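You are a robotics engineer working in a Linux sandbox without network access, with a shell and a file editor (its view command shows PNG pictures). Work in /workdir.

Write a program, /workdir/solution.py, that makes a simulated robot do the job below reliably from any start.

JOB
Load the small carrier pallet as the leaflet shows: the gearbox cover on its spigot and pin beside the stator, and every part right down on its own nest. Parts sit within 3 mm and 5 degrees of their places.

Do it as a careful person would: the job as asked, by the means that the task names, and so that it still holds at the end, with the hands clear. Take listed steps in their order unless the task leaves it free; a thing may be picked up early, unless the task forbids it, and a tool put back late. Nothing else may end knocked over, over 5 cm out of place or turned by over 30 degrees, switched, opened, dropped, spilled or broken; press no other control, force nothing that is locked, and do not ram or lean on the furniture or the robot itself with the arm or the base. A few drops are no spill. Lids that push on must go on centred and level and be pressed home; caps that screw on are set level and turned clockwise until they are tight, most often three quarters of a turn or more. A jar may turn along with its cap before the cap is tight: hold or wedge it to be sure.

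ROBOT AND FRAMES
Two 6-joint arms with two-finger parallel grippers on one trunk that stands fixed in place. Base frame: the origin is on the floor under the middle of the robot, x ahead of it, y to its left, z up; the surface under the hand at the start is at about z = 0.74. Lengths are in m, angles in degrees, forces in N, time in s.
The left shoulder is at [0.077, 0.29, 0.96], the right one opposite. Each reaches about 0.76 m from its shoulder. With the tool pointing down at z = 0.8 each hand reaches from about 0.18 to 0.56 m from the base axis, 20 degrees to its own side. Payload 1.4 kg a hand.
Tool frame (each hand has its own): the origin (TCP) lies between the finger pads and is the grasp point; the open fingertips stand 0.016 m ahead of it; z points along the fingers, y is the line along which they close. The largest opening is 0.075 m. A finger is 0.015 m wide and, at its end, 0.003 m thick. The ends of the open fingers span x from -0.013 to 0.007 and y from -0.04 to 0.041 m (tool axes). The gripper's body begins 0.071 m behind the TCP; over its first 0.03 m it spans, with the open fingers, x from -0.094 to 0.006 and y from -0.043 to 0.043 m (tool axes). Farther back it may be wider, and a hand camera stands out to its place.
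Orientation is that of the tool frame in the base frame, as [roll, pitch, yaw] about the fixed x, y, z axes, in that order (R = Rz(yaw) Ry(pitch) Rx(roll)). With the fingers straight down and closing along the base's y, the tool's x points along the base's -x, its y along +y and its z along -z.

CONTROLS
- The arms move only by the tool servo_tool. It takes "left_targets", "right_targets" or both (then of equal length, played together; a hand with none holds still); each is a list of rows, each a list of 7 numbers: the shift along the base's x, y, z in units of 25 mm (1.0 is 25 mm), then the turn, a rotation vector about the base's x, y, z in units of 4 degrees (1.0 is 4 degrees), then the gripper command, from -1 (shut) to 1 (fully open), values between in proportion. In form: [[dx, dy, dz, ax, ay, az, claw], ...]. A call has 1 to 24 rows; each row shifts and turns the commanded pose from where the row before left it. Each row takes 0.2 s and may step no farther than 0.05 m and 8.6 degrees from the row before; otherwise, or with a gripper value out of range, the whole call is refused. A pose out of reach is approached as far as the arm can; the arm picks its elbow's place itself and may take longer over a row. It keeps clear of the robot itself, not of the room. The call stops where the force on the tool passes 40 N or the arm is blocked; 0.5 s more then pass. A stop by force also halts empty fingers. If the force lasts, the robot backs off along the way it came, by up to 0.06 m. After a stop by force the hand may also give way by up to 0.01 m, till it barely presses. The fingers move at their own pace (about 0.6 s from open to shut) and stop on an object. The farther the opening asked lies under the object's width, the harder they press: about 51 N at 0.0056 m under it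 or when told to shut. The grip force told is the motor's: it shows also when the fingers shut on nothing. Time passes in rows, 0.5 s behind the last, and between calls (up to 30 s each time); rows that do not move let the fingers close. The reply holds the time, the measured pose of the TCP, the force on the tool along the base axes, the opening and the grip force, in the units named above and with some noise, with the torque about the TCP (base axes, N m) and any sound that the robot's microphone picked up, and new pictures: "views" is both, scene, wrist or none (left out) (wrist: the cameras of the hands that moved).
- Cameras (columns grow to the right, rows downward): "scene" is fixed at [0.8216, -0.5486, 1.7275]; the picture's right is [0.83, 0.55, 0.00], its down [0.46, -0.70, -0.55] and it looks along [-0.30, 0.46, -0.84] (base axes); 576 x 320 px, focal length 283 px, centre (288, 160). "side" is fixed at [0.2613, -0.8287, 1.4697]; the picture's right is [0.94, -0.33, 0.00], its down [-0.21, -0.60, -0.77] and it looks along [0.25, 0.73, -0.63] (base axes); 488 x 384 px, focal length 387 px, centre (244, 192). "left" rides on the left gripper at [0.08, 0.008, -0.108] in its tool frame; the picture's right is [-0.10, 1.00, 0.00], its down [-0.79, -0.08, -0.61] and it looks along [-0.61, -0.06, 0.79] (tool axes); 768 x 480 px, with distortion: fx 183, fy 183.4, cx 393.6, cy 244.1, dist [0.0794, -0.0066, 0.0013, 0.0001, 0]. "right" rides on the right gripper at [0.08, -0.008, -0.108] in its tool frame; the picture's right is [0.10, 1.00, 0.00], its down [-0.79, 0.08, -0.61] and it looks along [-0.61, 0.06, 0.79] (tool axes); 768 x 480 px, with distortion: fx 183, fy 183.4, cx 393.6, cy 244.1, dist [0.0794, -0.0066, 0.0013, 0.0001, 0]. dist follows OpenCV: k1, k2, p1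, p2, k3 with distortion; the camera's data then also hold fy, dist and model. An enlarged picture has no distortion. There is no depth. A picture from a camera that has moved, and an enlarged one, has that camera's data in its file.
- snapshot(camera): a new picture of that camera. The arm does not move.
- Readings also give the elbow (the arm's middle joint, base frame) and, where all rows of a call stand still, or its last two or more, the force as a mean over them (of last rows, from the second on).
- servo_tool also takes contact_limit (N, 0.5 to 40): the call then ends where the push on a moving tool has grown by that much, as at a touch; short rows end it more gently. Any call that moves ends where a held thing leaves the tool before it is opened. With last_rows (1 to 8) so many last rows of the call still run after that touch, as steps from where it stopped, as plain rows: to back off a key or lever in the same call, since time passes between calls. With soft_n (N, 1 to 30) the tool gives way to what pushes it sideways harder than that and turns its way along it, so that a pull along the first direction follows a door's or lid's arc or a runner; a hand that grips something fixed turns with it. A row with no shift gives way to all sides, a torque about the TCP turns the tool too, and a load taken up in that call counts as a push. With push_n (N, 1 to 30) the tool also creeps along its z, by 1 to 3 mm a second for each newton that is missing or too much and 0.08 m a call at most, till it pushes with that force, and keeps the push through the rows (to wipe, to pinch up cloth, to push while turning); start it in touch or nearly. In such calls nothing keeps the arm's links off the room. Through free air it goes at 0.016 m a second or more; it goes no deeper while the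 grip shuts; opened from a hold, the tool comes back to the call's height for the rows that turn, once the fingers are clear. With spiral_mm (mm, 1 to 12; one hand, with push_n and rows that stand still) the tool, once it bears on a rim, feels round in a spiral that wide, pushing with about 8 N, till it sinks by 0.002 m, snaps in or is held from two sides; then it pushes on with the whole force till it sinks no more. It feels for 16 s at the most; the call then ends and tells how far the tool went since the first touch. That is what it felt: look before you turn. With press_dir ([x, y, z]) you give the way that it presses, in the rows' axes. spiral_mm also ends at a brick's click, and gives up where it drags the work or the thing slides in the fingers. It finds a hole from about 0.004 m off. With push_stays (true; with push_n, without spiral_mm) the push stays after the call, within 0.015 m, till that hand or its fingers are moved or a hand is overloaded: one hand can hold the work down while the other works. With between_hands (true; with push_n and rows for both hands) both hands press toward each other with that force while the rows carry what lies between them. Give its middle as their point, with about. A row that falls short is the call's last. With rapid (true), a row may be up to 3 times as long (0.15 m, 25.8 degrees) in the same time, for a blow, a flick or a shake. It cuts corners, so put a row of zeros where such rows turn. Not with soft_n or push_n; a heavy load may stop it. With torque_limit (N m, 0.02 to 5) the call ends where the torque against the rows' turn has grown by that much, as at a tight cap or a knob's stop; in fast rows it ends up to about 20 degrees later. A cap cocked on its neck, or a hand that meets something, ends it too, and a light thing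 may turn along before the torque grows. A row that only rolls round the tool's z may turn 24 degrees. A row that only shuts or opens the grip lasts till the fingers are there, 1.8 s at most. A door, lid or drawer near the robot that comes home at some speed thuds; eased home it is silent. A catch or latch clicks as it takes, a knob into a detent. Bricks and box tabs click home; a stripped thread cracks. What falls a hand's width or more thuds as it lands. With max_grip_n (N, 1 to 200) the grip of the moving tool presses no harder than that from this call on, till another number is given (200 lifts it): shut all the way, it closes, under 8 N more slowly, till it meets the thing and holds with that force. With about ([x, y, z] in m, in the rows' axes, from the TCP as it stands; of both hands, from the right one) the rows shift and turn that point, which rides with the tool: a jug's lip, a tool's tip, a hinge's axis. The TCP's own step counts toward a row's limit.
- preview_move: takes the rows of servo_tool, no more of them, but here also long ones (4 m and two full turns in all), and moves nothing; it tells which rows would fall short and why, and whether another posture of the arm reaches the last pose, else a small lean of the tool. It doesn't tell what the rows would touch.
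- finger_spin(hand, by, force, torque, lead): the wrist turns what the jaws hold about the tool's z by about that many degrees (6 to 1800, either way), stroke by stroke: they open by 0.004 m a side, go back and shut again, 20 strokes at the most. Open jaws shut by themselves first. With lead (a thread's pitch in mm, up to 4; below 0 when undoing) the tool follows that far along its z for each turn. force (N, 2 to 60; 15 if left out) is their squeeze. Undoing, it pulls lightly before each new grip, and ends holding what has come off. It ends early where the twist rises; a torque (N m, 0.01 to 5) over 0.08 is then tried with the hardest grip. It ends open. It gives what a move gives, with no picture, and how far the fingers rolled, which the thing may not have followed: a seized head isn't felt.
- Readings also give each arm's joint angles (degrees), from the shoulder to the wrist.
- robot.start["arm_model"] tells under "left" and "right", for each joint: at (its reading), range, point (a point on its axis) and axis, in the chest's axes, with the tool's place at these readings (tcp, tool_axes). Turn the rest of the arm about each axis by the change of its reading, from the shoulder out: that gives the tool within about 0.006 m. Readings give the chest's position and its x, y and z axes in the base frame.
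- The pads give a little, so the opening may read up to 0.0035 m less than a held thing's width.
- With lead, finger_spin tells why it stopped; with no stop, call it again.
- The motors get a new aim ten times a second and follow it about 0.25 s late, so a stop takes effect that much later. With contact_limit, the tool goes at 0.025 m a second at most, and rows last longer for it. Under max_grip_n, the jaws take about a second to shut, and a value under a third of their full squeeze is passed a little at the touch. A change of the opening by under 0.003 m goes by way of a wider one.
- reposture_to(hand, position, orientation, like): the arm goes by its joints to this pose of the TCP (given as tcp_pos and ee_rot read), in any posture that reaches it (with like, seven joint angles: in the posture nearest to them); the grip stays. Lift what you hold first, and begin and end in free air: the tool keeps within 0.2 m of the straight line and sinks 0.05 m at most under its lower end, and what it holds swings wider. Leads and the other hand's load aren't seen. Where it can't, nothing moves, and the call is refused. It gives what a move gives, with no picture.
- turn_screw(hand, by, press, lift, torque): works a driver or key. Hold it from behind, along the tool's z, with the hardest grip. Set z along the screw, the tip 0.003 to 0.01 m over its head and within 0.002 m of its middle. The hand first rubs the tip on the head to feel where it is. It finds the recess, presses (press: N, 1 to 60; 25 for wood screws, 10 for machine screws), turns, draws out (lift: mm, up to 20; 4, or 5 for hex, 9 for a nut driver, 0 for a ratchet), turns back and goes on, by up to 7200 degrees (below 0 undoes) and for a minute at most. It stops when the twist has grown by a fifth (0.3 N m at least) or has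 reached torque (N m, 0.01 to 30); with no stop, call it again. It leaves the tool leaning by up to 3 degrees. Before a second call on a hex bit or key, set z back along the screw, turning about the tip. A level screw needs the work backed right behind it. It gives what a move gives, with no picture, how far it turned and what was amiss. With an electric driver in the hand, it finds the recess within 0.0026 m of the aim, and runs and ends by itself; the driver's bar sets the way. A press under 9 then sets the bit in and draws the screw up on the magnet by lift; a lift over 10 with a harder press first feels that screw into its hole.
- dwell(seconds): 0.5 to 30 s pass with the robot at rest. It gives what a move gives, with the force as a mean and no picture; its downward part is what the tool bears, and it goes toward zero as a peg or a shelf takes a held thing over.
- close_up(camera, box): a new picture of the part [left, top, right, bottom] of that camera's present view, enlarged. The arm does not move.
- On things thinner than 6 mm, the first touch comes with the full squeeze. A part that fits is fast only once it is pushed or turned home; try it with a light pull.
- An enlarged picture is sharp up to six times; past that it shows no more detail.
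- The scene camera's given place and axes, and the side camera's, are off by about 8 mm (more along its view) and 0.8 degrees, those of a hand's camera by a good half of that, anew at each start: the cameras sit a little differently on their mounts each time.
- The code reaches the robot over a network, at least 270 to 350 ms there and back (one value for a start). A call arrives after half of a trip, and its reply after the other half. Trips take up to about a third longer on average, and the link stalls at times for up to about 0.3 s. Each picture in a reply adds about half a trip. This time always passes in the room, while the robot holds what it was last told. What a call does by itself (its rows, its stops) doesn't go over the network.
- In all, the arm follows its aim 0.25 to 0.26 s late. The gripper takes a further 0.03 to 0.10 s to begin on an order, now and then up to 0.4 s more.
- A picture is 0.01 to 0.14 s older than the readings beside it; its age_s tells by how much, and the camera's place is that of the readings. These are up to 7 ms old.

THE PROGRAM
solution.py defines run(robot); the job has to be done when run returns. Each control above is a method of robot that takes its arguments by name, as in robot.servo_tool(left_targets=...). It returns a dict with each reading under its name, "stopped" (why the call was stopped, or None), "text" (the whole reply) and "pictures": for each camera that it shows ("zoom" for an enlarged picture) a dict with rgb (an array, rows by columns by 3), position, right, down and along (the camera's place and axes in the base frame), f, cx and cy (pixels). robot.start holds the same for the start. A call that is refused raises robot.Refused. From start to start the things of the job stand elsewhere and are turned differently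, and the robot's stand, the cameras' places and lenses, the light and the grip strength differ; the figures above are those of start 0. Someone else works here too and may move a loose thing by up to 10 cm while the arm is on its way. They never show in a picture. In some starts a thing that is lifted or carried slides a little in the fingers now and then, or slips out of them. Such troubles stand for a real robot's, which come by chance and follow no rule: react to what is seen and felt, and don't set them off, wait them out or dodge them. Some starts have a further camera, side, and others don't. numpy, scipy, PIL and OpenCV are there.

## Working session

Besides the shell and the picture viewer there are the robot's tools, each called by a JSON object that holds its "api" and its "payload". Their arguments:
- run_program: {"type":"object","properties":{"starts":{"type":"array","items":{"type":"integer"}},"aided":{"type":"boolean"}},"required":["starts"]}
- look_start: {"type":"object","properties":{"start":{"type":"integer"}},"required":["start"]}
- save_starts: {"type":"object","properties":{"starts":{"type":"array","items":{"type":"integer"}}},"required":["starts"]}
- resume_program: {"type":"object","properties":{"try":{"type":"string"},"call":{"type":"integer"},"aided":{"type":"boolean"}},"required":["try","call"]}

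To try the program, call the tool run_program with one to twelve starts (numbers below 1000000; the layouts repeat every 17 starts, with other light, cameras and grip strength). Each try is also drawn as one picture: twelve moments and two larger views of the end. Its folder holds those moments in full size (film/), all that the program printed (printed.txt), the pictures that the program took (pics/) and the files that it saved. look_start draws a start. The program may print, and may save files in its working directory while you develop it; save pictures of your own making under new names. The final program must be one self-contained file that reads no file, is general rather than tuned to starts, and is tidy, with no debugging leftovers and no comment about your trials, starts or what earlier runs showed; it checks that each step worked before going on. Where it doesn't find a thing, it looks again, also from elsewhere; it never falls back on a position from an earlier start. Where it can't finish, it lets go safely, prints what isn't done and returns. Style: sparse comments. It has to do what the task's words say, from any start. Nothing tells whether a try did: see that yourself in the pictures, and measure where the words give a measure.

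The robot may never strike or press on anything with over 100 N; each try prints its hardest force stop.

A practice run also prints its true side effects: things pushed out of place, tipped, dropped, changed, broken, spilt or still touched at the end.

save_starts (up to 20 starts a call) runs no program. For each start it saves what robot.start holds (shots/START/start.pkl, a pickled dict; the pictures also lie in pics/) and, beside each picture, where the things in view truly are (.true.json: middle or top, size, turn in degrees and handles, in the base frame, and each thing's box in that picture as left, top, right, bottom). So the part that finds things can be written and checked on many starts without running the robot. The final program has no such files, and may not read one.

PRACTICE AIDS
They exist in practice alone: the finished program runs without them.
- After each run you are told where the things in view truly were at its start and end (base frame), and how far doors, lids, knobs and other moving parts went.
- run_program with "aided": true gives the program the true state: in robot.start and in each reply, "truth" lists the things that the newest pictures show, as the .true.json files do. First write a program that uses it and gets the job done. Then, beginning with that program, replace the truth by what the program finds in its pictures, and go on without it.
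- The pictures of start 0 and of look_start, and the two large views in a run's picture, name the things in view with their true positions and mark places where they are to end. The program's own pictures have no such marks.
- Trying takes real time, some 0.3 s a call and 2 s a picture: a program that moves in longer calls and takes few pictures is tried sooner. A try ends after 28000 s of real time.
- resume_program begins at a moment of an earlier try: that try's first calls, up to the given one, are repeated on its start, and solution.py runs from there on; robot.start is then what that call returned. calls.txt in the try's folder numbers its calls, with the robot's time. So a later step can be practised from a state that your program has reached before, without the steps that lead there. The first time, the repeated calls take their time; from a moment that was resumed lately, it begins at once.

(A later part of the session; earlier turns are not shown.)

```bash
cd /workdir; cat src/h_job.py
```

```text
# ------------------------------------------------------------------ the job

class Job:
    def __init__(self, robot):
        self.robot = robot
        self.arms = [Arm(robot, side) for side in ("left", "right")]
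        self.parts = kit()
        self.pallet, self.leaflet = Thing("pallet", pallet_shape()), Thing("leaflet", leaflet_shape())
        self.rack, self.trunk = Thing("rack", rack_shape(), period=360), Thing("trunk", trunk_shape())
        self.trunk.T = np.eye(4)
        self.arm = self.held = self.hold = None

    def scenery(self, *without):
        things = [self.pallet, self.leaflet, self.rack, self.trunk, *self.parts]
        return [(t.shape, t.T) for t in things if t.T is not None and t not in (self.held, *without)]

    def seated(self, part):
        if part.T is None:
            return False
        nest = self.pallet.T @ part.nest
        miss = difference(part.T, nest)
        turned = part.period and abs(miss[5]) > 3.5 * DEG
        # A part that has missed its spigot, cup or pin stands 8 mm higher there at least.
        lift = (apply(part.T, part.shape.points) - apply(nest, part.shape.points))[:, 2]
        return norm(miss[:2]) < 4 * MM and lift.max() < 6.5 * MM and not turned

    # Getting about.

    def park(self):
        self.travel(np.array([55 if self.arm.side == "left" else -55, -5, 90, 80, 0, 0]) * DEG)

    def use(self, arm):
        if self.arm not in (arm, None):
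            self.park()
            arm.adrift = True
        self.arm = arm

    def route(self, goal):
        """The lowest way to a posture that keeps clear of everything."""
        def via(q, height, inward):
            T = arm.tool(q)
            return arm.posture(shifted(T, UP * max(TABLE + height - T[2, 3], 0) - heading(q[0]) * inward))

        arm, ways = self.arm, []
        spheres = np.vstack([hand_spheres(arm.width), hand_spheres(arm.opening or arm.width)])
        if self.held:
            skin = self.held.shape.skin()
            spheres = np.vstack([spheres, np.c_[apply(self.hold, skin[:, :3]), skin[:, 3] + MM]])
        base, bends = arm.base(arm.x), arm.bends(goal, arm.x)
        for height in 0, 0.1, 0.13, 0.16, 0.2, 0.26:
            first, last = via(arm.q, height, 0), via(goal, height, 0)
            for inward in 0, 0.06, 0.14:
                corners = [first, via(first, 0, inward), via(last, 0, inward), last] if inward else [first, last]
                corners = np.array([arm.q, *corners, goal])
                corners = corners[np.r_[True, norm(np.diff(corners, axis=0))[1:] > 0.01, True]]
                path = np.vstack([np.linspace(a, b, int(abs(b - a).max() / 0.04) + 2)[1:] for a, b in zip(corners, corners[1:])])
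                gaps = clearance(np.array([base @ forward(arm.side, q + bends) for q in path]), spheres, self.scenery())
                ways.append(((np.maximum(0.03 - gaps, 0) ** 3).sum() / 0.01 ** 3 + 20 * (height + inward), corners[1:]))
        return min(ways, key=lambda way: way[0])[1]

    def travel(self, goal):
        for pace in (0.02 if self.held else 0.03), 0.015, 0.01:
            if self.arm.glide(self.route(goal), pace):
                return
        raise Hitch("the arm's way is blocked")

    def rise(self, height):
        T = shifted(self.arm.tool(), UP * height)
        self.arm.slide(T, 0.006)
        if T[2, 3] - self.arm.tool()[2, 3] > 0.008:
            self.arm.settle(T, PINCH, (5, 5, 6, 2, 2, 2), tries=5)

    def overlook(self, point, arm=None, distance=0.36, swing=0, slant=10):
        """Aims a camera at a point, from as near the given slant as the reach allows."""
        arm = arm or min(self.arms, key=lambda a: norm(point - shoulder(a.side)) - 0.05 * (a is self.arm))
        self.use(arm)
        outward = bearing_of(point - shoulder(arm.side))
        yaw = outward + swing * DEG
        for angle in np.array(sorted(range(-25, 65, 5), key=lambda a: abs(a - slant))) * DEG:
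            eye, R = point + distance * (UP * np.cos(angle) - heading(yaw) * np.sin(angle)), tool_axes(yaw, angle - 8 * DEG)
            T = pose(R, eye - R @ arm.given_mount[:3, 3])
            q = arm.solve(T)
            if (q > Q_MIN + np.array([8, 8, 18, 8, 8, 8]) * DEG).all() and (q < Q_MAX - 4 * DEG).all() and T[2, 3] > TABLE + 0.13:
                arm.opening = 4 * MM
                return self.travel(q)
        self.overlook(point + 0.3 * (shoulder(arm.side) + 0.45 * heading(outward) - point) * [1, 1, 0], arm)

    # Finding things.

    def look(self, points=None, margin=0.015):
        view = self.arm.look(points, margin)
        view.others = self.scenery(self.leaflet, self.trunk)
        if self.held:
            view.others.append((self.held.shape, self.arm.tool() @ self.hold))
        view.names = [(t.name, T) for t in [self.pallet, self.rack, *self.parts] for s, T in view.others if s is t.shape]  # DEV
        return view

    def calibrate(self):
        view = self.look(apply(self.pallet.T, self.pallet.shape.points[::20]), 0.02)
        fit = self.arm.learn(view, self.pallet.shape, self.pallet.T, spread(0.01, 0.01))
        show("pallet", view, self.pallet, fit, self.pallet.T)  # DEV
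        return view

    def find_pallet(self):
        """Finds the pallet and learns each arm's errors from how it shows in several postures."""
        pallet = self.pallet
        pictures = [(p, camera_pose(p)) for p in self.robot.start["pictures"].values()]
        for arm in self.arms:
            for swing in 0, 20, -20, 40, -40:
                rough = rails_pose(pictures) if pallet.T is None else pallet.T
                self.overlook(rough[:3, 3], arm, 0.4, swing)
                view = arm.look(apply(rough, pallet.shape.points[::20]), 0.05)
                doubt = spread((20, 20, 0.01), (0.01, 0.01, 4)) if pallet.T is None else spread(0.01, 0.01)
                fit = arm.learn(view, pallet.shape, rough, doubt, least=0.45)
                show("pallet", view, pallet, fit, rough)  # DEV
                if fit.match:
                    break
                self.overlook(np.array([0.5, 0, TABLE]), arm, 0.45, swing)
                pictures = [(self.robot.snapshot(camera=arm.side)["pictures"][arm.side], arm.camera())]
            else:
                raise Hitch("the pallet was not found")
            if pallet.T is None:
                pallet.T = levelled(fit.T)
                self.leaflet.T = pallet.T @ pose(p=[0.187, 0, 0])
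                arm.learn(view, pallet.shape, pallet.T, spread(0.01, 0.01))
            for distance, swing, slant in (0.45, 35, 50), (0.27, 0, 30), (0.45, -35, 50):
                self.overlook(pallet.T[:3, 3], arm, distance, swing, slant)
                self.calibrate()
        view = self.look()
        fit = view.search(self.leaflet.shape, self.leaflet.T, spread((10, 40, 0.5), (0.2, 0.2, 3)))
        show("leaflet", view, self.leaflet, fit, self.leaflet.T)  # DEV
        if fit.match > 0.6 and fit.count > 60:
            self.leaflet.T = fit.T

    def places(self, x0, x1, y0, y1, on_plate):
        """A grid over the table, given in the pallet's frame, at another height where the pallet is."""
        places = grid(x0, x1, y0, y1, 0.0018)
        places[(abs(places[..., :2]) < PLATE_HALF * MM).all(-1), 2] = on_plate
        return apply(self.pallet.T, places)

    def seek(self, view, thing, places, fallen, ease):
        """Looks for a thing in a wide picture and follows up the best leads in close ones."""
        view.others = self.scenery(self.trunk)
        model, tilts, least = (thing.rounded(), thing.tilts, 0.33) if fallen else (thing, (0,), 0.42 - ease)
        leads = [fit for tilt in tilts for fit in detect(view, model, places, tilt) if fit.match > least]
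        leads.sort(key=lambda fit: -fit.match)
        for _ in range(3 if fallen else 1):
            if leads and thing.T is None:
                here = [fit for fit in leads if apart(thing, fit.T, leads[0].T) < 0.025]
                leads = [fit for fit in leads if fit not in here]
                here = [best_turn(view, thing, Fit(fit.T, fit.cov)) for fit in here[:8]] if fallen else here[:2]
                self.confirm(thing, here, fallen, ease)

    def confirm(self, thing, leads, fallen, ease):
        view = self.look(apply(leads[0].T, thing.shape.points[::5]), 0.022)
        ray = unit(leads[0].T[:3, 3] - view.T[:3, 3])
        fits = [view.search(thing.shape, shifted(lead.T, ray * depth), spread(4, 5 if tilt_of(lead.T) > 4 * DEG else (1.5, 1.5, 3)))
                for lead in leads for depth in (0, -0.012)]
        fit = max(fits, key=lambda fit: credit(view, thing, fit))
        for improve in (best_lean, best_turn, best_lean) if fallen and not thing.tall else (best_turn,):
            if credit(view, thing, fit) > 0.22:
                fit = improve(view, thing, fit)
        show("seek %.2f" % credit(view, thing, fit), view, thing, fit, leads[0].T)  # DEV
        tipped = tilt_of(fit.T) > 40 * DEG
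        share = 0.7 if thing.red or thing.teeth and tipped else 0.8 if tipped else 0.88
        if credit(view, thing, fit) > max(share * thing.usual, 0.48) - ease:
            thing.T = fit.T
            if tilt_of(fit.T) < 4 * DEG:
                # Depth is the least sure measure, so what stands about on the table or its nest is set right on it.
                z, seat = fit.T[2, 3], TABLE + thing.nest[2, 3]
                floor = TABLE if z < TABLE + 0.006 else seat if abs(z - seat) < 0.005 else z
                thing.T = levelled(shifted(fit.T, ray * (floor - z) / ray[2]), floor)

    def survey(self, things):
        """Searches the whole table, and again from other sides while something is missing."""
        places = self.places(-0.42, 0.36, -0.66, 0.66, np.nan)
        spots = [(0.08, -0.38), (-0.1, -0.44), (-0.25, -0.42), (-0.29, -0.12), (-0.25, 0.35), (0.08, 0.38), (-0.1, 0.44), (-0.29, 0.12)]
        for swing, ease in (0, 0), (20, 0), (-25, 0.06):
            for spot in spots:
                missing = sorted((t for t in things if t.T is None), key=lambda t: -t.core - (t is self.rack))
                if not missing or swing and missing == [self.rack]:
                    return
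                self.overlook(apply(self.pallet.T, [*spot, 0]), distance=0.38, swing=swing)
                self.calibrate()
                view = self.look()
                self.robot.extra("survey", view)  # DEV
                for thing in missing:
                    self.seek(view, thing, places, bool(swing) and thing is not self.rack, ease)

    def recover(self, part):
        """Looks for a part round where it was lost, then round its nest, and then all over the table."""
        nest = apply(self.pallet.T, part.nest[:3, 3])
        looks = [] if part.lost_at is None else [(part.lost_at, 0, 0), (part.lost_at, 30, 0.03), (part.lost_at, -30, 0.06)]
        for middle, swing, ease in looks + [(nest, 0, 0)]:
            x, y, _ = apply(inv(self.pallet.T), middle)
            places = np.vstack([self.places(x - 0.15, x + 0.15, y - 0.15, y + 0.15, z) for z in (0, (PLATE * MM + part.nest[2, 3]) / 2)])
            self.overlook(apply(self.pallet.T, [x, y, 0]), distance=0.33, swing=swing)
            self.calibrate()
            view = self.look(places[::20, ::20].reshape(-1, 3), 0.03)
            self.robot.extra("survey", view)  # DEV
            self.seek(view, part, places, True, ease)
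            if part.T is not None:
                return
        self.survey([part])
        if part.T is None:
            raise Stuck("it was not found")

    def sight(self, part):
        """Measures a part again where it was last seen; tells by how much that moved it."""
        view = self.look(apply(part.T, part.shape.points[::5]))
        before = part.T[:3, 3]
        ray = unit(before - view.T[:3, 3])
        fit = track(view, part, [(part.T, spread(1.5, 1))] + [(shifted(part.T, ray * depth), spread(4.5, (2, 2, 3)))
                                                              for depth in (0, 0.007, -0.007)])
        show("sight", view, part, fit, part.T)  # DEV
        if fit.match < 0.7 * part.usual:
            part.lose()
            raise Hitch("it is not where it was")
        part.T = levelled(fit.T, fit.T[2, 3]) if tilt_of(fit.T) < 2 * DEG else fit.T
        return norm(fit.T[:3, 3] - before)

    def inspect(self):
        """Measures how the held part lies in the fingers."""
        arm, part = self.arm, self.held
        view = self.look(apply(arm.tool() @ self.hold, part.shape.points[::5]), 0.012)
        tool = arm.tool()
        guesses = [(tool @ self.hold, spread(1, 0.7))]
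        for swing in 0, 5, -5, 10, -10, 16, -16, 24, -24, 34, -34:
            T = tool @ pose(ry(swing * DEG), PINCH) @ pose(p=-PINCH) @ self.hold
            guesses += [(shifted(T, -UP * drop), carried(spread(3, 3), T[:3, 3] - apply(tool, PINCH))) for drop in (0, 0.006)]
        fit = track(view, part, guesses)
        show("held w%.1f" % (arm.width / MM), view, part, fit, tool @ self.hold)  # DEV
        if fit.match < 0.62 * part.usual:
            raise Hitch("it does not show in the fingers")
        self.hold = inv(tool) @ fit.T

    # Moving parts.

    def pick(self, part, move):
        arm, top = move.arm, apply(part.T, part.shape.points)[:, 2].max()
        clear = top - apply(part.T @ move.grasp, PINCH)[2] + 0.02

        def over(height):
            """Above the part, in the plane between the fingers."""
            T = part.T @ move.grasp
            way = UP - T[2, 1] * T[:3, 1]
            return shifted(T, way / way[2] * (clear + height))

        self.use(arm)
        arm.opening = opening_for(move.grip)
        self.travel(arm.posture(over(0.03)))
        self.sight(part)
        if arm.solve(part.T @ move.grasp)[2] < STRAIGHTEST + 2 * DEG:
            raise Hitch("it is farther out than it seemed")
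        arm.slide(over(0))
        for _ in range(3):
            arm.settle(over(0), PINCH, (2, 2, 5, 1.5, 1.5, 1.5))
            if self.sight(part) < 3 * MM:
                break
        T = part.T @ move.grasp
        part.missed.append(move.grasp)
        arm.slide(T, 0.005)
        print("  slid", difference(T, arm.tool()) / _U)  # DEV
        if arm.settle(T, PINCH, (1.2, 1.2, 1.2, 1, 1, 1)) > 4:
            raise Hitch("the fingers do not get round it")
        arm.grip(0)
        print("  shut", difference(T, arm.tool()) / _U, round(arm.width / MM, 1))  # DEV
        if abs(arm.width + MM - move.grip[2]) > 5 * MM:
            arm.grip(opening_for(move.grip))
            raise Hitch("the fingers did not close on it")
        self.held, self.hold = part, inv(arm.tool()) @ part.T
        arm.load = (-UP * part.weight, apply(self.hold, part.middle))
        self.rise(0.03)
        self.inspect()

    def lower(self, target, entry=0.0):
        """Taps the held part down toward its target until it sinks no more; tells how high it has stayed."""
        arm, kicks, lowest, idle = self.arm, self.arm.kicks.copy(), np.inf, 0
        for _ in range(30):
            miss = difference(arm.tool() @ self.hold, target)
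            print("   down %.0f" % idle, miss / _U)  # DEV
            left, height = miss[2], max(miss[2] - 0.003, -0.001)
            lowest, idle = (left, 0) if left < lowest - 0.001 else (lowest, idle + 1)
            if entry and left > entry - 0.004 and norm(miss[:2]) > (1.3 if left > entry else 2.2) * MM:
                # Pushing on the rim would only bend the wrist farther off.
                if left < entry + MM:
                    arm.kicks = np.minimum(arm.kicks, np.maximum(kicks, KICKS))
                height, lowest = max(left, entry + 0.0015), np.inf
            elif left < 0.001 or idle > (5 if left > 0.003 else 2):
                break
            arm.settle(shifted(target, UP * height) @ inv(self.hold), self.hold[:3, 3], (0.6, 0.6, 1, 1, 1, 1), tries=1)
        arm.kicks = kicks
        return left

    def put(self, target, entry):
        """Sets the held part down, over a spigot or into a cup of this depth."""
        arm, part = self.arm, self.held

        def over(height):
            T = shifted(target, UP * entry) @ inv(self.hold)
            if norm(arm.solve(T) - arm.posture(T)) > 2 * DEG:
                raise Hitch("it has turned too far in the fingers")
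            return shifted(T, UP * height)

        self.travel(arm.posture(over(0.03)))
        self.inspect()
        self.calibrate()
        place = target[:3, 3]
        for shift in (-0.4, 0), (-0.4, 0), (-1.5, 0), (1.2, 0), (0, 1.5), (0, -1.5):
            spin = 0 if part.period else yaw_of(inv(target) @ arm.tool() @ self.hold)
            target = pose(target[:3, :3] @ rz(spin), place + rz(arm.q[0]) @ [*shift, 0] * MM)
            arm.slide(over(0.008), 0.005)
            if arm.settle(over(0.006), self.hold[:3, 3], (1.5, 1.5, 3, 1, 1, 1)) > 4:
                break
            self.inspect()
            self.calibrate()
            if arm.settle(over(0.004), self.hold[:3, 3], (0.7, 0.7, 2, 0.7, 0.7, 0.4 if part.period else 2)) > 4:
                continue
            if self.lower(target, entry) < (entry - 0.004 if entry else 0.006):
                return
        raise Hitch("it does not go down")

    def release(self, opening):
        arm, part = self.arm, self.held
        part.T, self.held, arm.load = arm.tool() @ self.hold, None, None
        arm.play([arm.resting(arm.motors)])
        arm.grip(opening)
        self.rise(apply(part.T, part.shape.points)[:, 2].max() - apply(arm.tool(), PINCH)[2] + 0.04)

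    def draw_in(self, part):
        """Hooks a part that stands too far out by its bore and pulls it nearer."""
        arm = min(self.arms, key=lambda a: norm(part.T[:3, 3] - shoulder(a.side)))
        outward, others = bearing_of(part.T[:3, 3] - shoulder(arm.side)), self.scenery(part)
        pulls = [-0.065 * heading(outward + a * DEG) for a in (0, 20, -20)]
        gaps = clearance(np.array([shifted(part.T, pull) for pull in pulls]), part.shape.skin(), others, floor=0)
        pull = pulls[np.minimum(gaps, 0.02).argmax()]
        roll = max((np.pi / 2, -np.pi / 2), key=lambda r: clearance(
            np.array([hook_pose(part, shifted(part.T, pull * k), arm, r) for k in (0, 1, 1.4)]), hand_spheres(0), others).min())
        self.use(arm)
        arm.opening = MM
        self.travel(arm.posture(shifted(hook_pose(part, part.T, arm, roll), UP * 0.06)))
        self.sight(part)
        T = hook_pose(part, part.T, arm, roll)
        arm.slide(T, 0.005)
        arm.settle(T, PINCH, (2, 2, 2, 2, 2, 2), tries=6)
        print("  hooked", difference(T, arm.tool()) / _U, arm.q // DEG, round(180 - tilt_of(T) / DEG))  # DEV
        arm.load = (part.weight * (0.45 * UP - 0.7 * unit(pull)), PINCH)
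        T = hook_pose(part, shifted(part.T, pull), arm, roll)
        arm.slide(T, 0.003)
        print("  pulled", difference(T, arm.tool()) / _U, (arm.aim - arm.q) / DEG)  # DEV
        arm.load = None
        self.rise(0.06)
        part.T, part.lost_at = None, part.T[:3, 3] + pull

    def blocker(self, part):
        """A loose part that rests on this one or hangs over it."""
        lifted = np.array([shifted(part.T, UP * height) for height in np.arange(0.015, 0.031, 0.003)])
        for other in self.parts:
            if other is not part and other.T is not None and not self.seated(other):
                if clearance(np.linalg.inv(lifted) @ other.T, other.shape.skin(), [(part.shape, np.eye(4))], floor=-1).min() < -2 * MM:
                    return other

    def advance(self, part, aside=False):
        """Makes one move with a part, or with what is in its way."""
        other = None if aside else self.blocker(part)
        if other:
            part, aside = other, other.step > part.step
        reach = min(norm((part.T[:3, 3] - shoulder(arm.side))[:2]) for arm in self.arms)
        if part.bore and reach > FARTHEST:
            return self.draw_in(part)
        move = plan_move(part, self.arms, self.pallet.T, self.scenery(part), aside)
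        if part.bore and reach > FARTHEST - 0.06 and move.cost > 4.5 * REGRASP:
            return self.draw_in(part)
        if not move.arm:
            raise Stuck("no grasp reaches it")
        self.pick(part, move)
        on_nest = norm(move.target[:3, 3] - apply(self.pallet.T, part.nest[:3, 3])) < MM
        self.put(move.target, part.entry * on_nest)
        part.missed.pop()
        self.release(opening_for(move.grip))
        if on_nest:
            self.calibrate()
        self.sight(part)

    def back_off(self):
        """After a hitch: sets down what is still held where it came from, and lifts the hand clear."""
        arm, part = self.arm, self.held
        if part:
            with suppress(Hitch):
                if arm.width > 2 * MM:
                    self.travel(arm.posture(shifted(part.T, UP * 0.025) @ inv(self.hold)))
                    self.lower(part.T)
            self.held = arm.load = None
            part.T, part.lost_at = None, arm.tool()[:3, 3]
            arm.grip(min(arm.width + 0.018, WIDEST))
        arm.load = None
        self.rise(max(TABLE + 0.12 - arm.tool()[2, 3], 0.01))

    def load(self, part):
        for _ in range(14):
            try:
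                if part.T is None:
                    self.recover(part)
                if self.seated(part):
                    return
                self.advance(part)
            except (Hitch, self.robot.Refused) as hitch:
                print(f"{part.name}: {hitch}")
                self.back_off()
                if isinstance(hitch, Stuck):
                    return

    def check(self):
        """Measures every loaded part once more, from another side too where it is in doubt."""
        doubtful = list(filter(self.seated, self.parts))
        for swing in 0, 30, -30:
            self.overlook(apply(self.pallet.T, [-0.04, 0, 0]), distance=0.34, swing=swing, slant=20)
            view = self.calibrate()
            for part in doubtful[:]:
                fit = best_turn(view, part, view.refine(part.shape, part.T, spread(0.7, 0.7), reach=4))
                show("check", view, part, fit, part.T)  # DEV
                shift, turn = difference(fit.T, self.pallet.T @ part.nest).reshape(2, 3)
                across = norm(np.cross(shift, unit(part.T[:3, 3] - view.T[:3, 3])))
                askew = tilt_of(fit.T) > 5 * DEG or part.period and abs(turn[2]) > 3.5 * DEG
                if credit(view, part, fit) > 0.42 and across < 3 * MM and norm(shift) < 7 * MM and not askew:
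                    doubtful.remove(part)
            if not doubtful:
                return
        for part in doubtful:
            part.lose()

    def work(self):
        for arm in self.arms:
            self.arm = arm
            self.park()
            arm.learn_fingers()
        self.find_pallet()
        self.survey([self.rack, *self.parts])
        for _ in range(3):
            for part in self.parts:
                self.load(part)
            self.check()
            left = [part for part in self.parts if not self.seated(part)]
            if not left:
                return
            for part in left:
                part.lose()


def run(robot):
    job = Job(robot)
    try:
        job.work()
    except (Hitch, robot.Refused) as hitch:
        print(f"Stopped: {hitch}")
        with suppress(Hitch, robot.Refused):
            job.back_off()
    with suppress(Hitch, robot.Refused):
        job.park()
    left = [part.name for part in job.parts if not job.seated(part)]
    print("Not on its nest: " + ", ".join(left) if left else "The pallet is loaded.")
```

```bash
cd /workdir; cat src/f_find.py; cat src/e_arm.py
```

```text
# ------------------------------------------------------------------ finding

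def grid(x0, x1, y0, y1, pitch):
    x, y = np.meshgrid(np.arange(x0, x1, pitch), np.arange(y0, y1, pitch))
    return np.stack([x, y, 0 * x], -1)


def levelled(T, z=TABLE):
    return pose(rz(yaw_of(T)), [*T[:2, 3], z])


def apart(thing, A, B):
    return norm(apply(A, thing.middle) - apply(B, thing.middle))


def rails_pose(pictures):
    """Roughly where the pallet's yellow rails are, from pairs of a picture and its camera's pose."""
    pitch = 0.005
    plane = grid(-0.3, 1.2, -1.1, 1.1, pitch) + UP * (TABLE + 0.014)
    yellow = np.zeros(plane.shape[:2], np.float32)
    for picture, T in pictures:
        r, g, b = cv2.split(np.log(np.asarray(picture["rgb"], np.float32) + 10))
        mask = (np.minimum(r, g) - b > 0.5) & (abs(r - g - 0.15) < 0.3) & (r > 4.4)
        yellow += lookup(mask.astype(np.float32), pixels(picture, T, plane))
    yellow = np.sqrt(cv2.GaussianBlur(yellow, None, 2))
    best = (-1, None)
    for yaw in np.arange(-90, 90, 3) * DEG:
        x, y, _ = np.moveaxis(grid(-0.27, 0.271, -0.27, 0.271, pitch) @ rz(yaw) / MM, -1, 0)
        rails = sum((x > a) & (x < b) & (y > c) & (y < d) for a, b, c, d in RAILS).astype(np.float32)
        rails = cv2.GaussianBlur(rails, None, 2) - cv2.GaussianBlur(rails, None, 8)
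        score = cv2.filter2D(yellow, -1, rails / abs(rails).sum())
        if score.max() > best[0]:
            best = (score.max(), levelled(pose(rz(yaw), plane.reshape(-1, 3)[score.argmax()])))
    return best[1]


def looks_right(view, thing, T):
    """Whether the surface fits: only a bearing's seal is red, and a tipped gear shows its teeth."""
    def ring(radius, z):
        a = np.arange(0, 361, 2) * DEG
        return view.project(apply(T, np.c_[radius * np.cos(a), radius * np.sin(a), z + 0 * a]))

    def redness(uv):
        r, g, _ = np.log(lookup(view.rgb, uv)[lookup(view.free, uv) > 0.5] + 10).T
        return np.percentile(r - g, 65) - view.cast if len(r) else np.nan

    def ripple(uv):
        power = abs(np.fft.rfft(np.tanh(20 * np.diff(lookup(view.tone, uv)[:, 0])))) ** 2
        return power[thing.teeth - 3:thing.teeth + 4].sum() / (power.sum() + 1e-9)

    if thing.red:
        return not redness(ring(thing.red, thing.height)) < 0.38
    if thing.teeth and tilt_of(T) > 30 * DEG:
        return max(ripple(ring(0.95 * thing.core, z * MM)) for z in (1, 10)) > 0.3
    return thing.core > 0.04 or not redness(ring(0.75 * thing.core, 0.6 * thing.height)) > 0.5


def credit(view, thing, fit):
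    """A fit's match, lessened where little of the thing shows or its colours are wrong."""
    whole = len(view.outline(thing.shape, fit.T, cut=False)[0])
    return fit.match * min(fit.count / max(whole, 120) / 0.65, 1) * looks_right(view, thing, fit.T)


def track(view, thing, guesses):
    """The best fit round a series of guessed poses with their covariances; a good one ends the series."""
    best = Fit(*guesses[0])
    for T, cov in guesses:
        best = max(best, view.search(thing.shape, T, cov), key=lambda fit: fit.match)
        if best.match > 0.92 * thing.usual:
            break
    return best


def detect(view, thing, places, tilt):
    """The likeliest fits of a thing with about this tilt on a grid of places."""
    stances = thing.stances(tilt)
    step = 2 if len(stances) > 1 else 1
    places = places[::step, ::step].reshape(-1, 3)
    places = places[np.isfinite(places[:, 2])]
    middles = places + apply(stances[0], UP * 0.5 * thing.height)
    tops = middles + UP * (0.5 * thing.height * abs(stances[0][2, 2]) + 0.002)
    busy = cv2.blur(view.busy, (9, 9)) * view.free
    around = [(0.9 if thing.teeth else 0.7) * thing.core * heading(a) for a in np.arange(0, 360, 45) * DEG]
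    keep = np.mean([lookup(busy, view.project(middles + off)) for off in around], 0) > (0.55 if thing.core > 0.04 else 0.2)
    keep &= norm(places - view.T[:3, 3]) < 0.6
    for shape, T in view.others:
        keep[keep] = ~shape.hides(apply(inv(T), tops[keep]), apply(inv(T), view.T[:3, 3]))
        if thing.tall or not len(shape.boxes) and shape.drums[:, 4].max() > thing.core:
            keep[keep] = shape.distance(apply(inv(T), middles[keep])) > 0.5 * thing.core
    places, found = places[keep], []
    cells = np.floor(places[:, 0] / 0.08) * 1000 + np.floor(places[:, 1] / 0.08)
    for cell in np.unique(cells):
        here = places[cells == cell]
        centre = here.mean(0)
        for stance in stances:
            points, _, normals = view.outline(thing.shape, shifted(stance, centre), cut=False)
            thin = slice(None, None, len(points) // 140 + 1)
            uv = view.project(points[thin] + (here - centre)[:, None])
            score = view.grain_at(uv, normals[thin], view.scale(centre) * (2 if len(stances) > 1 else 1.2) * MM).mean(1)
            for _ in range(3):
                best = here[score.argmax()]
                found.append((score.max(), shifted(stance, best)))
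                score[norm(here - best) < max(thing.core, 0.025)] = -1
    fits = []
    for _, T in sorted(found, key=lambda pair: -pair[0])[:300]:
        if len(fits) < 16 and sum(apart(thing, T, fit.T) < 0.025 for fit in fits) < 4:
            fits.append(view.refine(thing.shape, T, spread(6, 7 if tilt else (1, 1, 4)), reach=4))
            fits[-1].match = credit(view, thing, fits[-1])
    return fits


def best_turn(view, thing, fit):
    """Tries a thing all round its axis, since lugs also match in part at wrong turns."""
    top = fit.T @ pose(p=UP * thing.height)
    T = levelled(top, top[2, 3] - thing.height) if tilt_of(top) < 10 * DEG else fit.T
    fits = [view.search(thing.shape, T @ pose(rz(a)), spread(3, (1.5, 1.5, 4)), tries=1)
            for a in np.arange(0, thing.period, 15 * DEG)]
    return max([fit, *fits], key=lambda fit: credit(view, thing, fit))


def best_lean(view, thing, fit):
    """Tries a thing at other leans, since a rim looks alike leaning toward the camera and away."""
    pivot = pose(p=thing.middle)
    leans = [pose(rot(heading(way * DEG) * lean * DEG)) for lean in (8, 16, 28) for way in range(lean, 360, 45)]
    fits = [view.search(thing.shape, fit.T @ pivot @ lean @ inv(pivot), spread(3, 4), tries=1) for lean in leans]
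    return max([fit, *fits], key=lambda fit: credit(view, thing, fit))


# --------------------------------------------------------------------- arms

WIDEST = 75 * MM
STIFFNESS = np.array([80, 80, 80, 10, 10, 10.0])
DRAG = np.array([0.6, 0.25, 0.65, 1.1, 1.1, 0.8]) * DEG
SAG = np.array([0, 0.25, 0.25, 0, 0, 0]) * DEG
KICKS = np.array([-0.1, 0.7, 0.3, 0.4, 0.5, 0.6]) * DEG
PLAY = 0.18 * DEG
BODY = np.array([[x, y, z] for x in (-94, 6) for y in (-50, 50) for z in (-71, -101)]) * MM


class Hitch(Exception):
    """A step did not go as planned."""


class Stuck(Hitch):
    """Trying the same step again would not help."""


class Arm:
    """One arm, with a running estimate of how its true pose differs from its readings."""

    def __init__(self, robot, side):
        self.robot, self.side = robot, side
        self.lens, self.q = robot.start["pictures"][side], np.zeros(6)
        self.read(robot.start)
        self.aim, self.adrift, self.opening, self.load = self.motors, False, WIDEST, None
        self.given_mount = inv(forward(side, self.motors)) @ camera_pose(self.lens)
        # Joint offsets, flex per torque, the shoulder's pose, the camera's mount.
        self.x = np.r_[np.zeros(6), np.array([0.15, -0.3, 0.7, 1.1]) * DEG, np.zeros(12)]
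        self.P = np.diag(np.r_[np.array([2, 3, 3, 3, 2, 2, 0.2, 0.3, 0.8, 0.8]) * DEG, np.array([15, 15, 6]) * MM,
                               np.array([0.7, 1, 1.5]) * DEG, np.full(3, 4 * MM), np.full(3, 0.4 * DEG)] ** 2)
        self.kicks = np.tile(KICKS, (2, 1))

    def read(self, reply):
        R = Rotation.from_euler("xyz", reply[self.side + "_ee_rot"], degrees=True).as_matrix()
        self.angles = reply[self.side + "_joint angles"]
        j, sign = np.radians(self.angles), -1 if self.side == "left" else 1
        q = np.array([sign * j[0], j[1], j[3], j[4], sign * (j[5] - np.pi / 2), sign * j[6]])
        weights = np.repeat([5.0, 1.0], 3)
        J = jacobian(self.side, q) * weights[:, None]
        miss = weights * difference(pose(R, reply[self.side + "_tcp_pos"]), forward(self.side, q))
        self.follow(q + np.linalg.solve(J.T @ J + np.eye(6), J.T @ miss))
        self.width = reply[self.side + "_width"]

    def follow(self, motors):
        """The first joint has play, so its link trails the motor."""
        self.motors, self.q = motors, np.r_[np.clip(self.q[0], motors[0] - PLAY, motors[0] + PLAY), motors[1:]]

    # The model of the true pose.

    def torques(self, q):
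        """What the load, a force at a point of the tool, puts on the joints."""
        return self.load[0] @ jacobian(self.side, q, self.load[1])[:3] if self.load else np.zeros(6)

    def bends(self, q, x):
        return x[:6] + np.r_[0, x[6:10], 0] * (weight_torques(self.side, q) + self.torques(q))

    def base(self, x):
        return nudged(pose(p=shoulder(self.side)), x[10:16]) @ pose(p=-shoulder(self.side))

    def tool(self, q=None, x=None):
        q, x = self.q if q is None else q, self.x if x is None else x
        return self.base(x) @ forward(self.side, q + self.bends(q, x))

    def mount(self, x=None):
        return nudged(self.given_mount, (self.x if x is None else x)[16:])

    def camera(self, q=None, x=None):
        return self.tool(q, x) @ self.mount(x)

    def solve(self, T):
        true = inverse(self.side, inv(self.base(self.x)) @ T)
        return true - self.bends(true - self.bends(true, self.x), self.x)

    def posture(self, T):
        q = self.solve(T)
        q += max(STRAIGHTEST - q[2], 0) * np.array([0, -0.5, 1, -0.5, 0, 0])
        return np.clip(q, Q_MIN + 2 * DEG, Q_MAX - 2 * DEG)

    def learn(self, view, shape, T, cov, camera=None, least=0.35):
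        """Finds a shape whose pose is T within cov, and corrects the model by where it shows."""
        camera = camera or (lambda x: self.camera(view.q, x))

        def slopes(x):
            now = camera(x)
            return np.array([difference(now @ inv(camera(x + e)) @ T, T) for e in np.eye(len(x)) * 1e-5]).T / 1e-5

        view.T = camera(self.x)
        J = slopes(self.x)
        cov = cov + carried(spread(0.4, 0.1), T[:3, 3] - view.T[:3, 3])
        fit = view.search(shape, T, J @ self.P @ J.T + cov)
        if fit.match < least or fit.count < 0.07 * len(shape.points):
            return Fit(T, cov, 0, fit.count)
        fit = view.refine(shape, fit.T, spread(30, 20), reach=2.5)
        seen, x = inv(view.T) @ fit.T, self.x
        for _ in range(3):
            J = slopes(x)
            gain = self.P @ J.T @ np.linalg.inv(J @ self.P @ J.T + cov + 4 * fit.cov)
            x = self.x + gain @ (difference(camera(x) @ seen, T) + J @ (x - self.x))
        self.x, self.P = x, self.P - gain @ J @ self.P
        self.P = (self.P + self.P.T) / 2
        view.T = camera(x)
        return Fit(view.T @ seen, fit.cov, fit.match, fit.count)

    def learn_fingers(self):
        self.grip(WIDEST)
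        shape = fingers_shape(self.width)
        view = self.look(apply(self.tool(), shape.points[shape.points[:, 2] > -0.03]), 0.012, masked=False)
        return self.learn(view, shape, np.eye(4), spread(0.3, 0.2), self.mount)

    def look(self, points=None, margin=0.01, masked=True):
        """An enlarged picture from the hand's camera, of these points or else of all before the fingers."""
        centre = np.array([self.lens["cx"], self.lens["cy"]])
        low, high = centre + [-225, -230], centre + [225, 55]
        if points is not None:
            around = np.asarray(points)[:, None] + np.vstack([np.eye(3), -np.eye(3)]) * margin
            uv = pixels(self.lens, self.camera(), around.reshape(-1, 3))
            low = np.clip(uv.min(0), centre + [-300, -240], centre + [170, 60])
            high = np.clip(uv.max(0), np.maximum(low + [70, 45], centre + [-170, -170]), centre + [300, 130])
        picture = self.robot.close_up(camera=self.side, box=[int(v) for v in (*low, *high)])["pictures"]["zoom"]
        miss = difference(camera_pose(picture) @ inv(self.given_mount), forward(self.side, self.motors))
        J = jacobian(self.side, self.q)
        self.follow(self.motors + np.linalg.solve(J.T @ J + 1e-4 * np.eye(6), J.T @ miss))
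        view = View(picture, self.camera())
        view.q, view.picture = self.q, picture
        if masked:
            finger = np.vstack([FINGER, [[-8, 3.5, 15], [-75, 0, -62], [-75, 22, -62], [8, 24, -66], [8, 0, -66]]]) * MM
            for corners in BODY, *[(finger + [0, self.width / 2, 0]) * [1, side, 1] for side in (-1, 1)]:
                view.cover(apply(self.tool(), corners), 1.2 * MM)
        return view

    # Moving.

    def resting(self, q):
        """The aim at which the joints' springs just carry a posture."""
        return q - SAG - self.torques(q) / STIFFNESS

    def drag(self, q):
        """How far friction keeps the joints behind their aims."""
        return DRAG + np.array([0, 0.135, 0.135, 0.25, 0.25, 0]) * DEG * abs(weight_torques(self.side, q) + self.torques(q))

    def anchor(self):
        """Rows are only steps, so after a stop the aim is set outright, which is refused near things."""
        aim = np.clip(self.resting(self.motors), Q_MIN, Q_MAX)
        T = forward(self.side, aim)
        with suppress(self.robot.Refused):
            self.read(self.robot.reposture_to(hand=self.side, position=T[:3, 3].tolist(), like=list(self.angles),
                                              orientation=Rotation.from_matrix(T[:3, :3]).as_euler("xyz", True).tolist()))
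            self.aim, self.adrift = aim, False
        if self.adrift: print("  adrift")  # DEV

    def rows(self, aims):
        poses = [forward(self.side, q) for q in aims]
        return np.array([difference(b, a) for a, b in zip(poses, poses[1:])]) / np.repeat([0.025, 4 * DEG], 3)

    def play(self, aims):
        """Sends joint aims as rows; tells whether they all ran."""
        if self.adrift:
            self.anchor()
        path, claw = [self.aim], min(2 * self.opening / WIDEST - 1, 1)
        for q in np.clip(aims, Q_MIN, Q_MAX):
            length = norm(self.rows([path[-1], q]).reshape(2, 3)).max()
            path += list(np.linspace(path[-1], q, int(length / 5.5) + 2)[1:])
        for first in range(0, len(path) - 1, 24):
            batch = path[first:first + 25]
            reply = self.robot.servo_tool(**{self.side + "_targets": [[*row, claw] for row in self.rows(batch).tolist()]}, rapid=True)
            self.read(reply)
            stopped = bool(reply["stopped"]) or "out of reach" in reply["text"]
            if stopped: print("STOP", reply["stopped"], self.q / DEG)  # DEV
            self.aim = self.motors if stopped else batch[-1]
            self.adrift |= stopped
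            if self.load and not self.opening and self.width < 2 * MM:
                raise Hitch("it slipped out of the fingers")
            if stopped:
                return False
        return True

    def glide(self, corners, pace):
        """Moves through joint postures, aiming past them by what friction and the load take."""
        path = [self.q]
        for q in corners:
            step = difference(forward(self.side, q), forward(self.side, path[-1]))
            n = int(max(norm(step[:3]), 0.25 * norm(step[3:]), 0.3 * abs(q - path[-1]).max()) / pace) + 1
            path += list(np.linspace(path[-1], q, n + 1)[1:])
        path = np.array(path[:-1] + [0.3 * path[-2] + 0.7 * path[-1], path[-1]])
        way = np.diff(path, axis=0)
        way = np.clip(way / (0.05 * abs(way).max(1, keepdims=True) + 1e-9), -1, [1, 0.65, 0.75, 1, 1, 1])
        self.P[range(6), range(6)] += (0.07 * DEG) ** 2
        aims = [self.resting(q) + self.drag(q) * lead for q, lead in zip(path[1:], way)]
        for first in range(0, len(aims), 21):
            batch = aims[first:first + 21]
            if not self.play(batch + 2 * batch[-1:] + [self.resting(path[first + len(batch)])]):
                return False
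        return True

    def slide(self, T, pace=0.008):
        """Moves the tool in a straight line."""
        start = self.tool()
        step = difference(T, start)
        shares = np.linspace(0, 1, int(norm(step[:3]) / 0.025) + 2)[1:]
        return self.glide([self.posture(nudged(start, step * share)) for share in shares], pace)

    def settle(self, T, point=(0, 0, 0), within=(0.7, 0.7, 1.5, 1, 1, 1), tries=18):
        """Taps the joints until a point of the tool is within so many mm and degrees of where T has it."""
        scale = np.array(within) * np.repeat([MM, DEG], 3)
        ease = np.array([0.2, 0.4, 0.25, 0.6, 0.6, 0.8]) * DEG * 4
        gain, stops = np.array([0.15, 0.45, 0.45, 0.45, 0.45, 0.45]) * DEG, 0
        for n in range(tries + 1):
            miss = difference(T @ pose(p=point), self.tool() @ pose(p=point)) / scale
            if abs(miss).max() < max(n / 6, 1) or n == tries:
                if n > 7: print("  settle", n, miss * within)  # DEV
                return abs(miss).max()
            J = jacobian(self.side, self.q, point) / scale[:, None]
            step = np.linalg.solve(J.T @ J + np.diag(ease ** -2), J.T @ miss)
            step *= norm((J * step).T) > 0.35
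            before, sign, which = self.q, np.sign(step), ((step > 0) * 1, range(6))
            rest = self.resting(before + step)
            edge = rest + sign * (self.drag(before) + self.kicks[which])
            tap, rest = edge + np.clip(1.5 * step, -1.5 * DEG, 1.5 * DEG), rest + 0.3 * (self.kicks[1] - self.kicks[0])
            tap[0] = rest[0] = edge[0]
            if not self.play([tap, rest]):
                self.kicks, stops = np.minimum(self.kicks, KICKS), stops + 1
                if stops > 2:
                    raise Hitch("the arm is held up")
                continue
            print("      tap", step / DEG, (self.q - before) / DEG, self.kicks[which] / DEG)  # DEV
            short = abs(step) - (self.q - before) * sign
            self.kicks[which] += abs(sign) * np.clip(short / (abs(step) + 0.1 * DEG), -1.5, 1) * gain
            self.kicks = np.clip(self.kicks, -2.5 * gain, 7 * gain)

    def grip(self, opening):
        if opening != self.opening:
            self.opening = opening
            self.play([self.aim] * 3)
```

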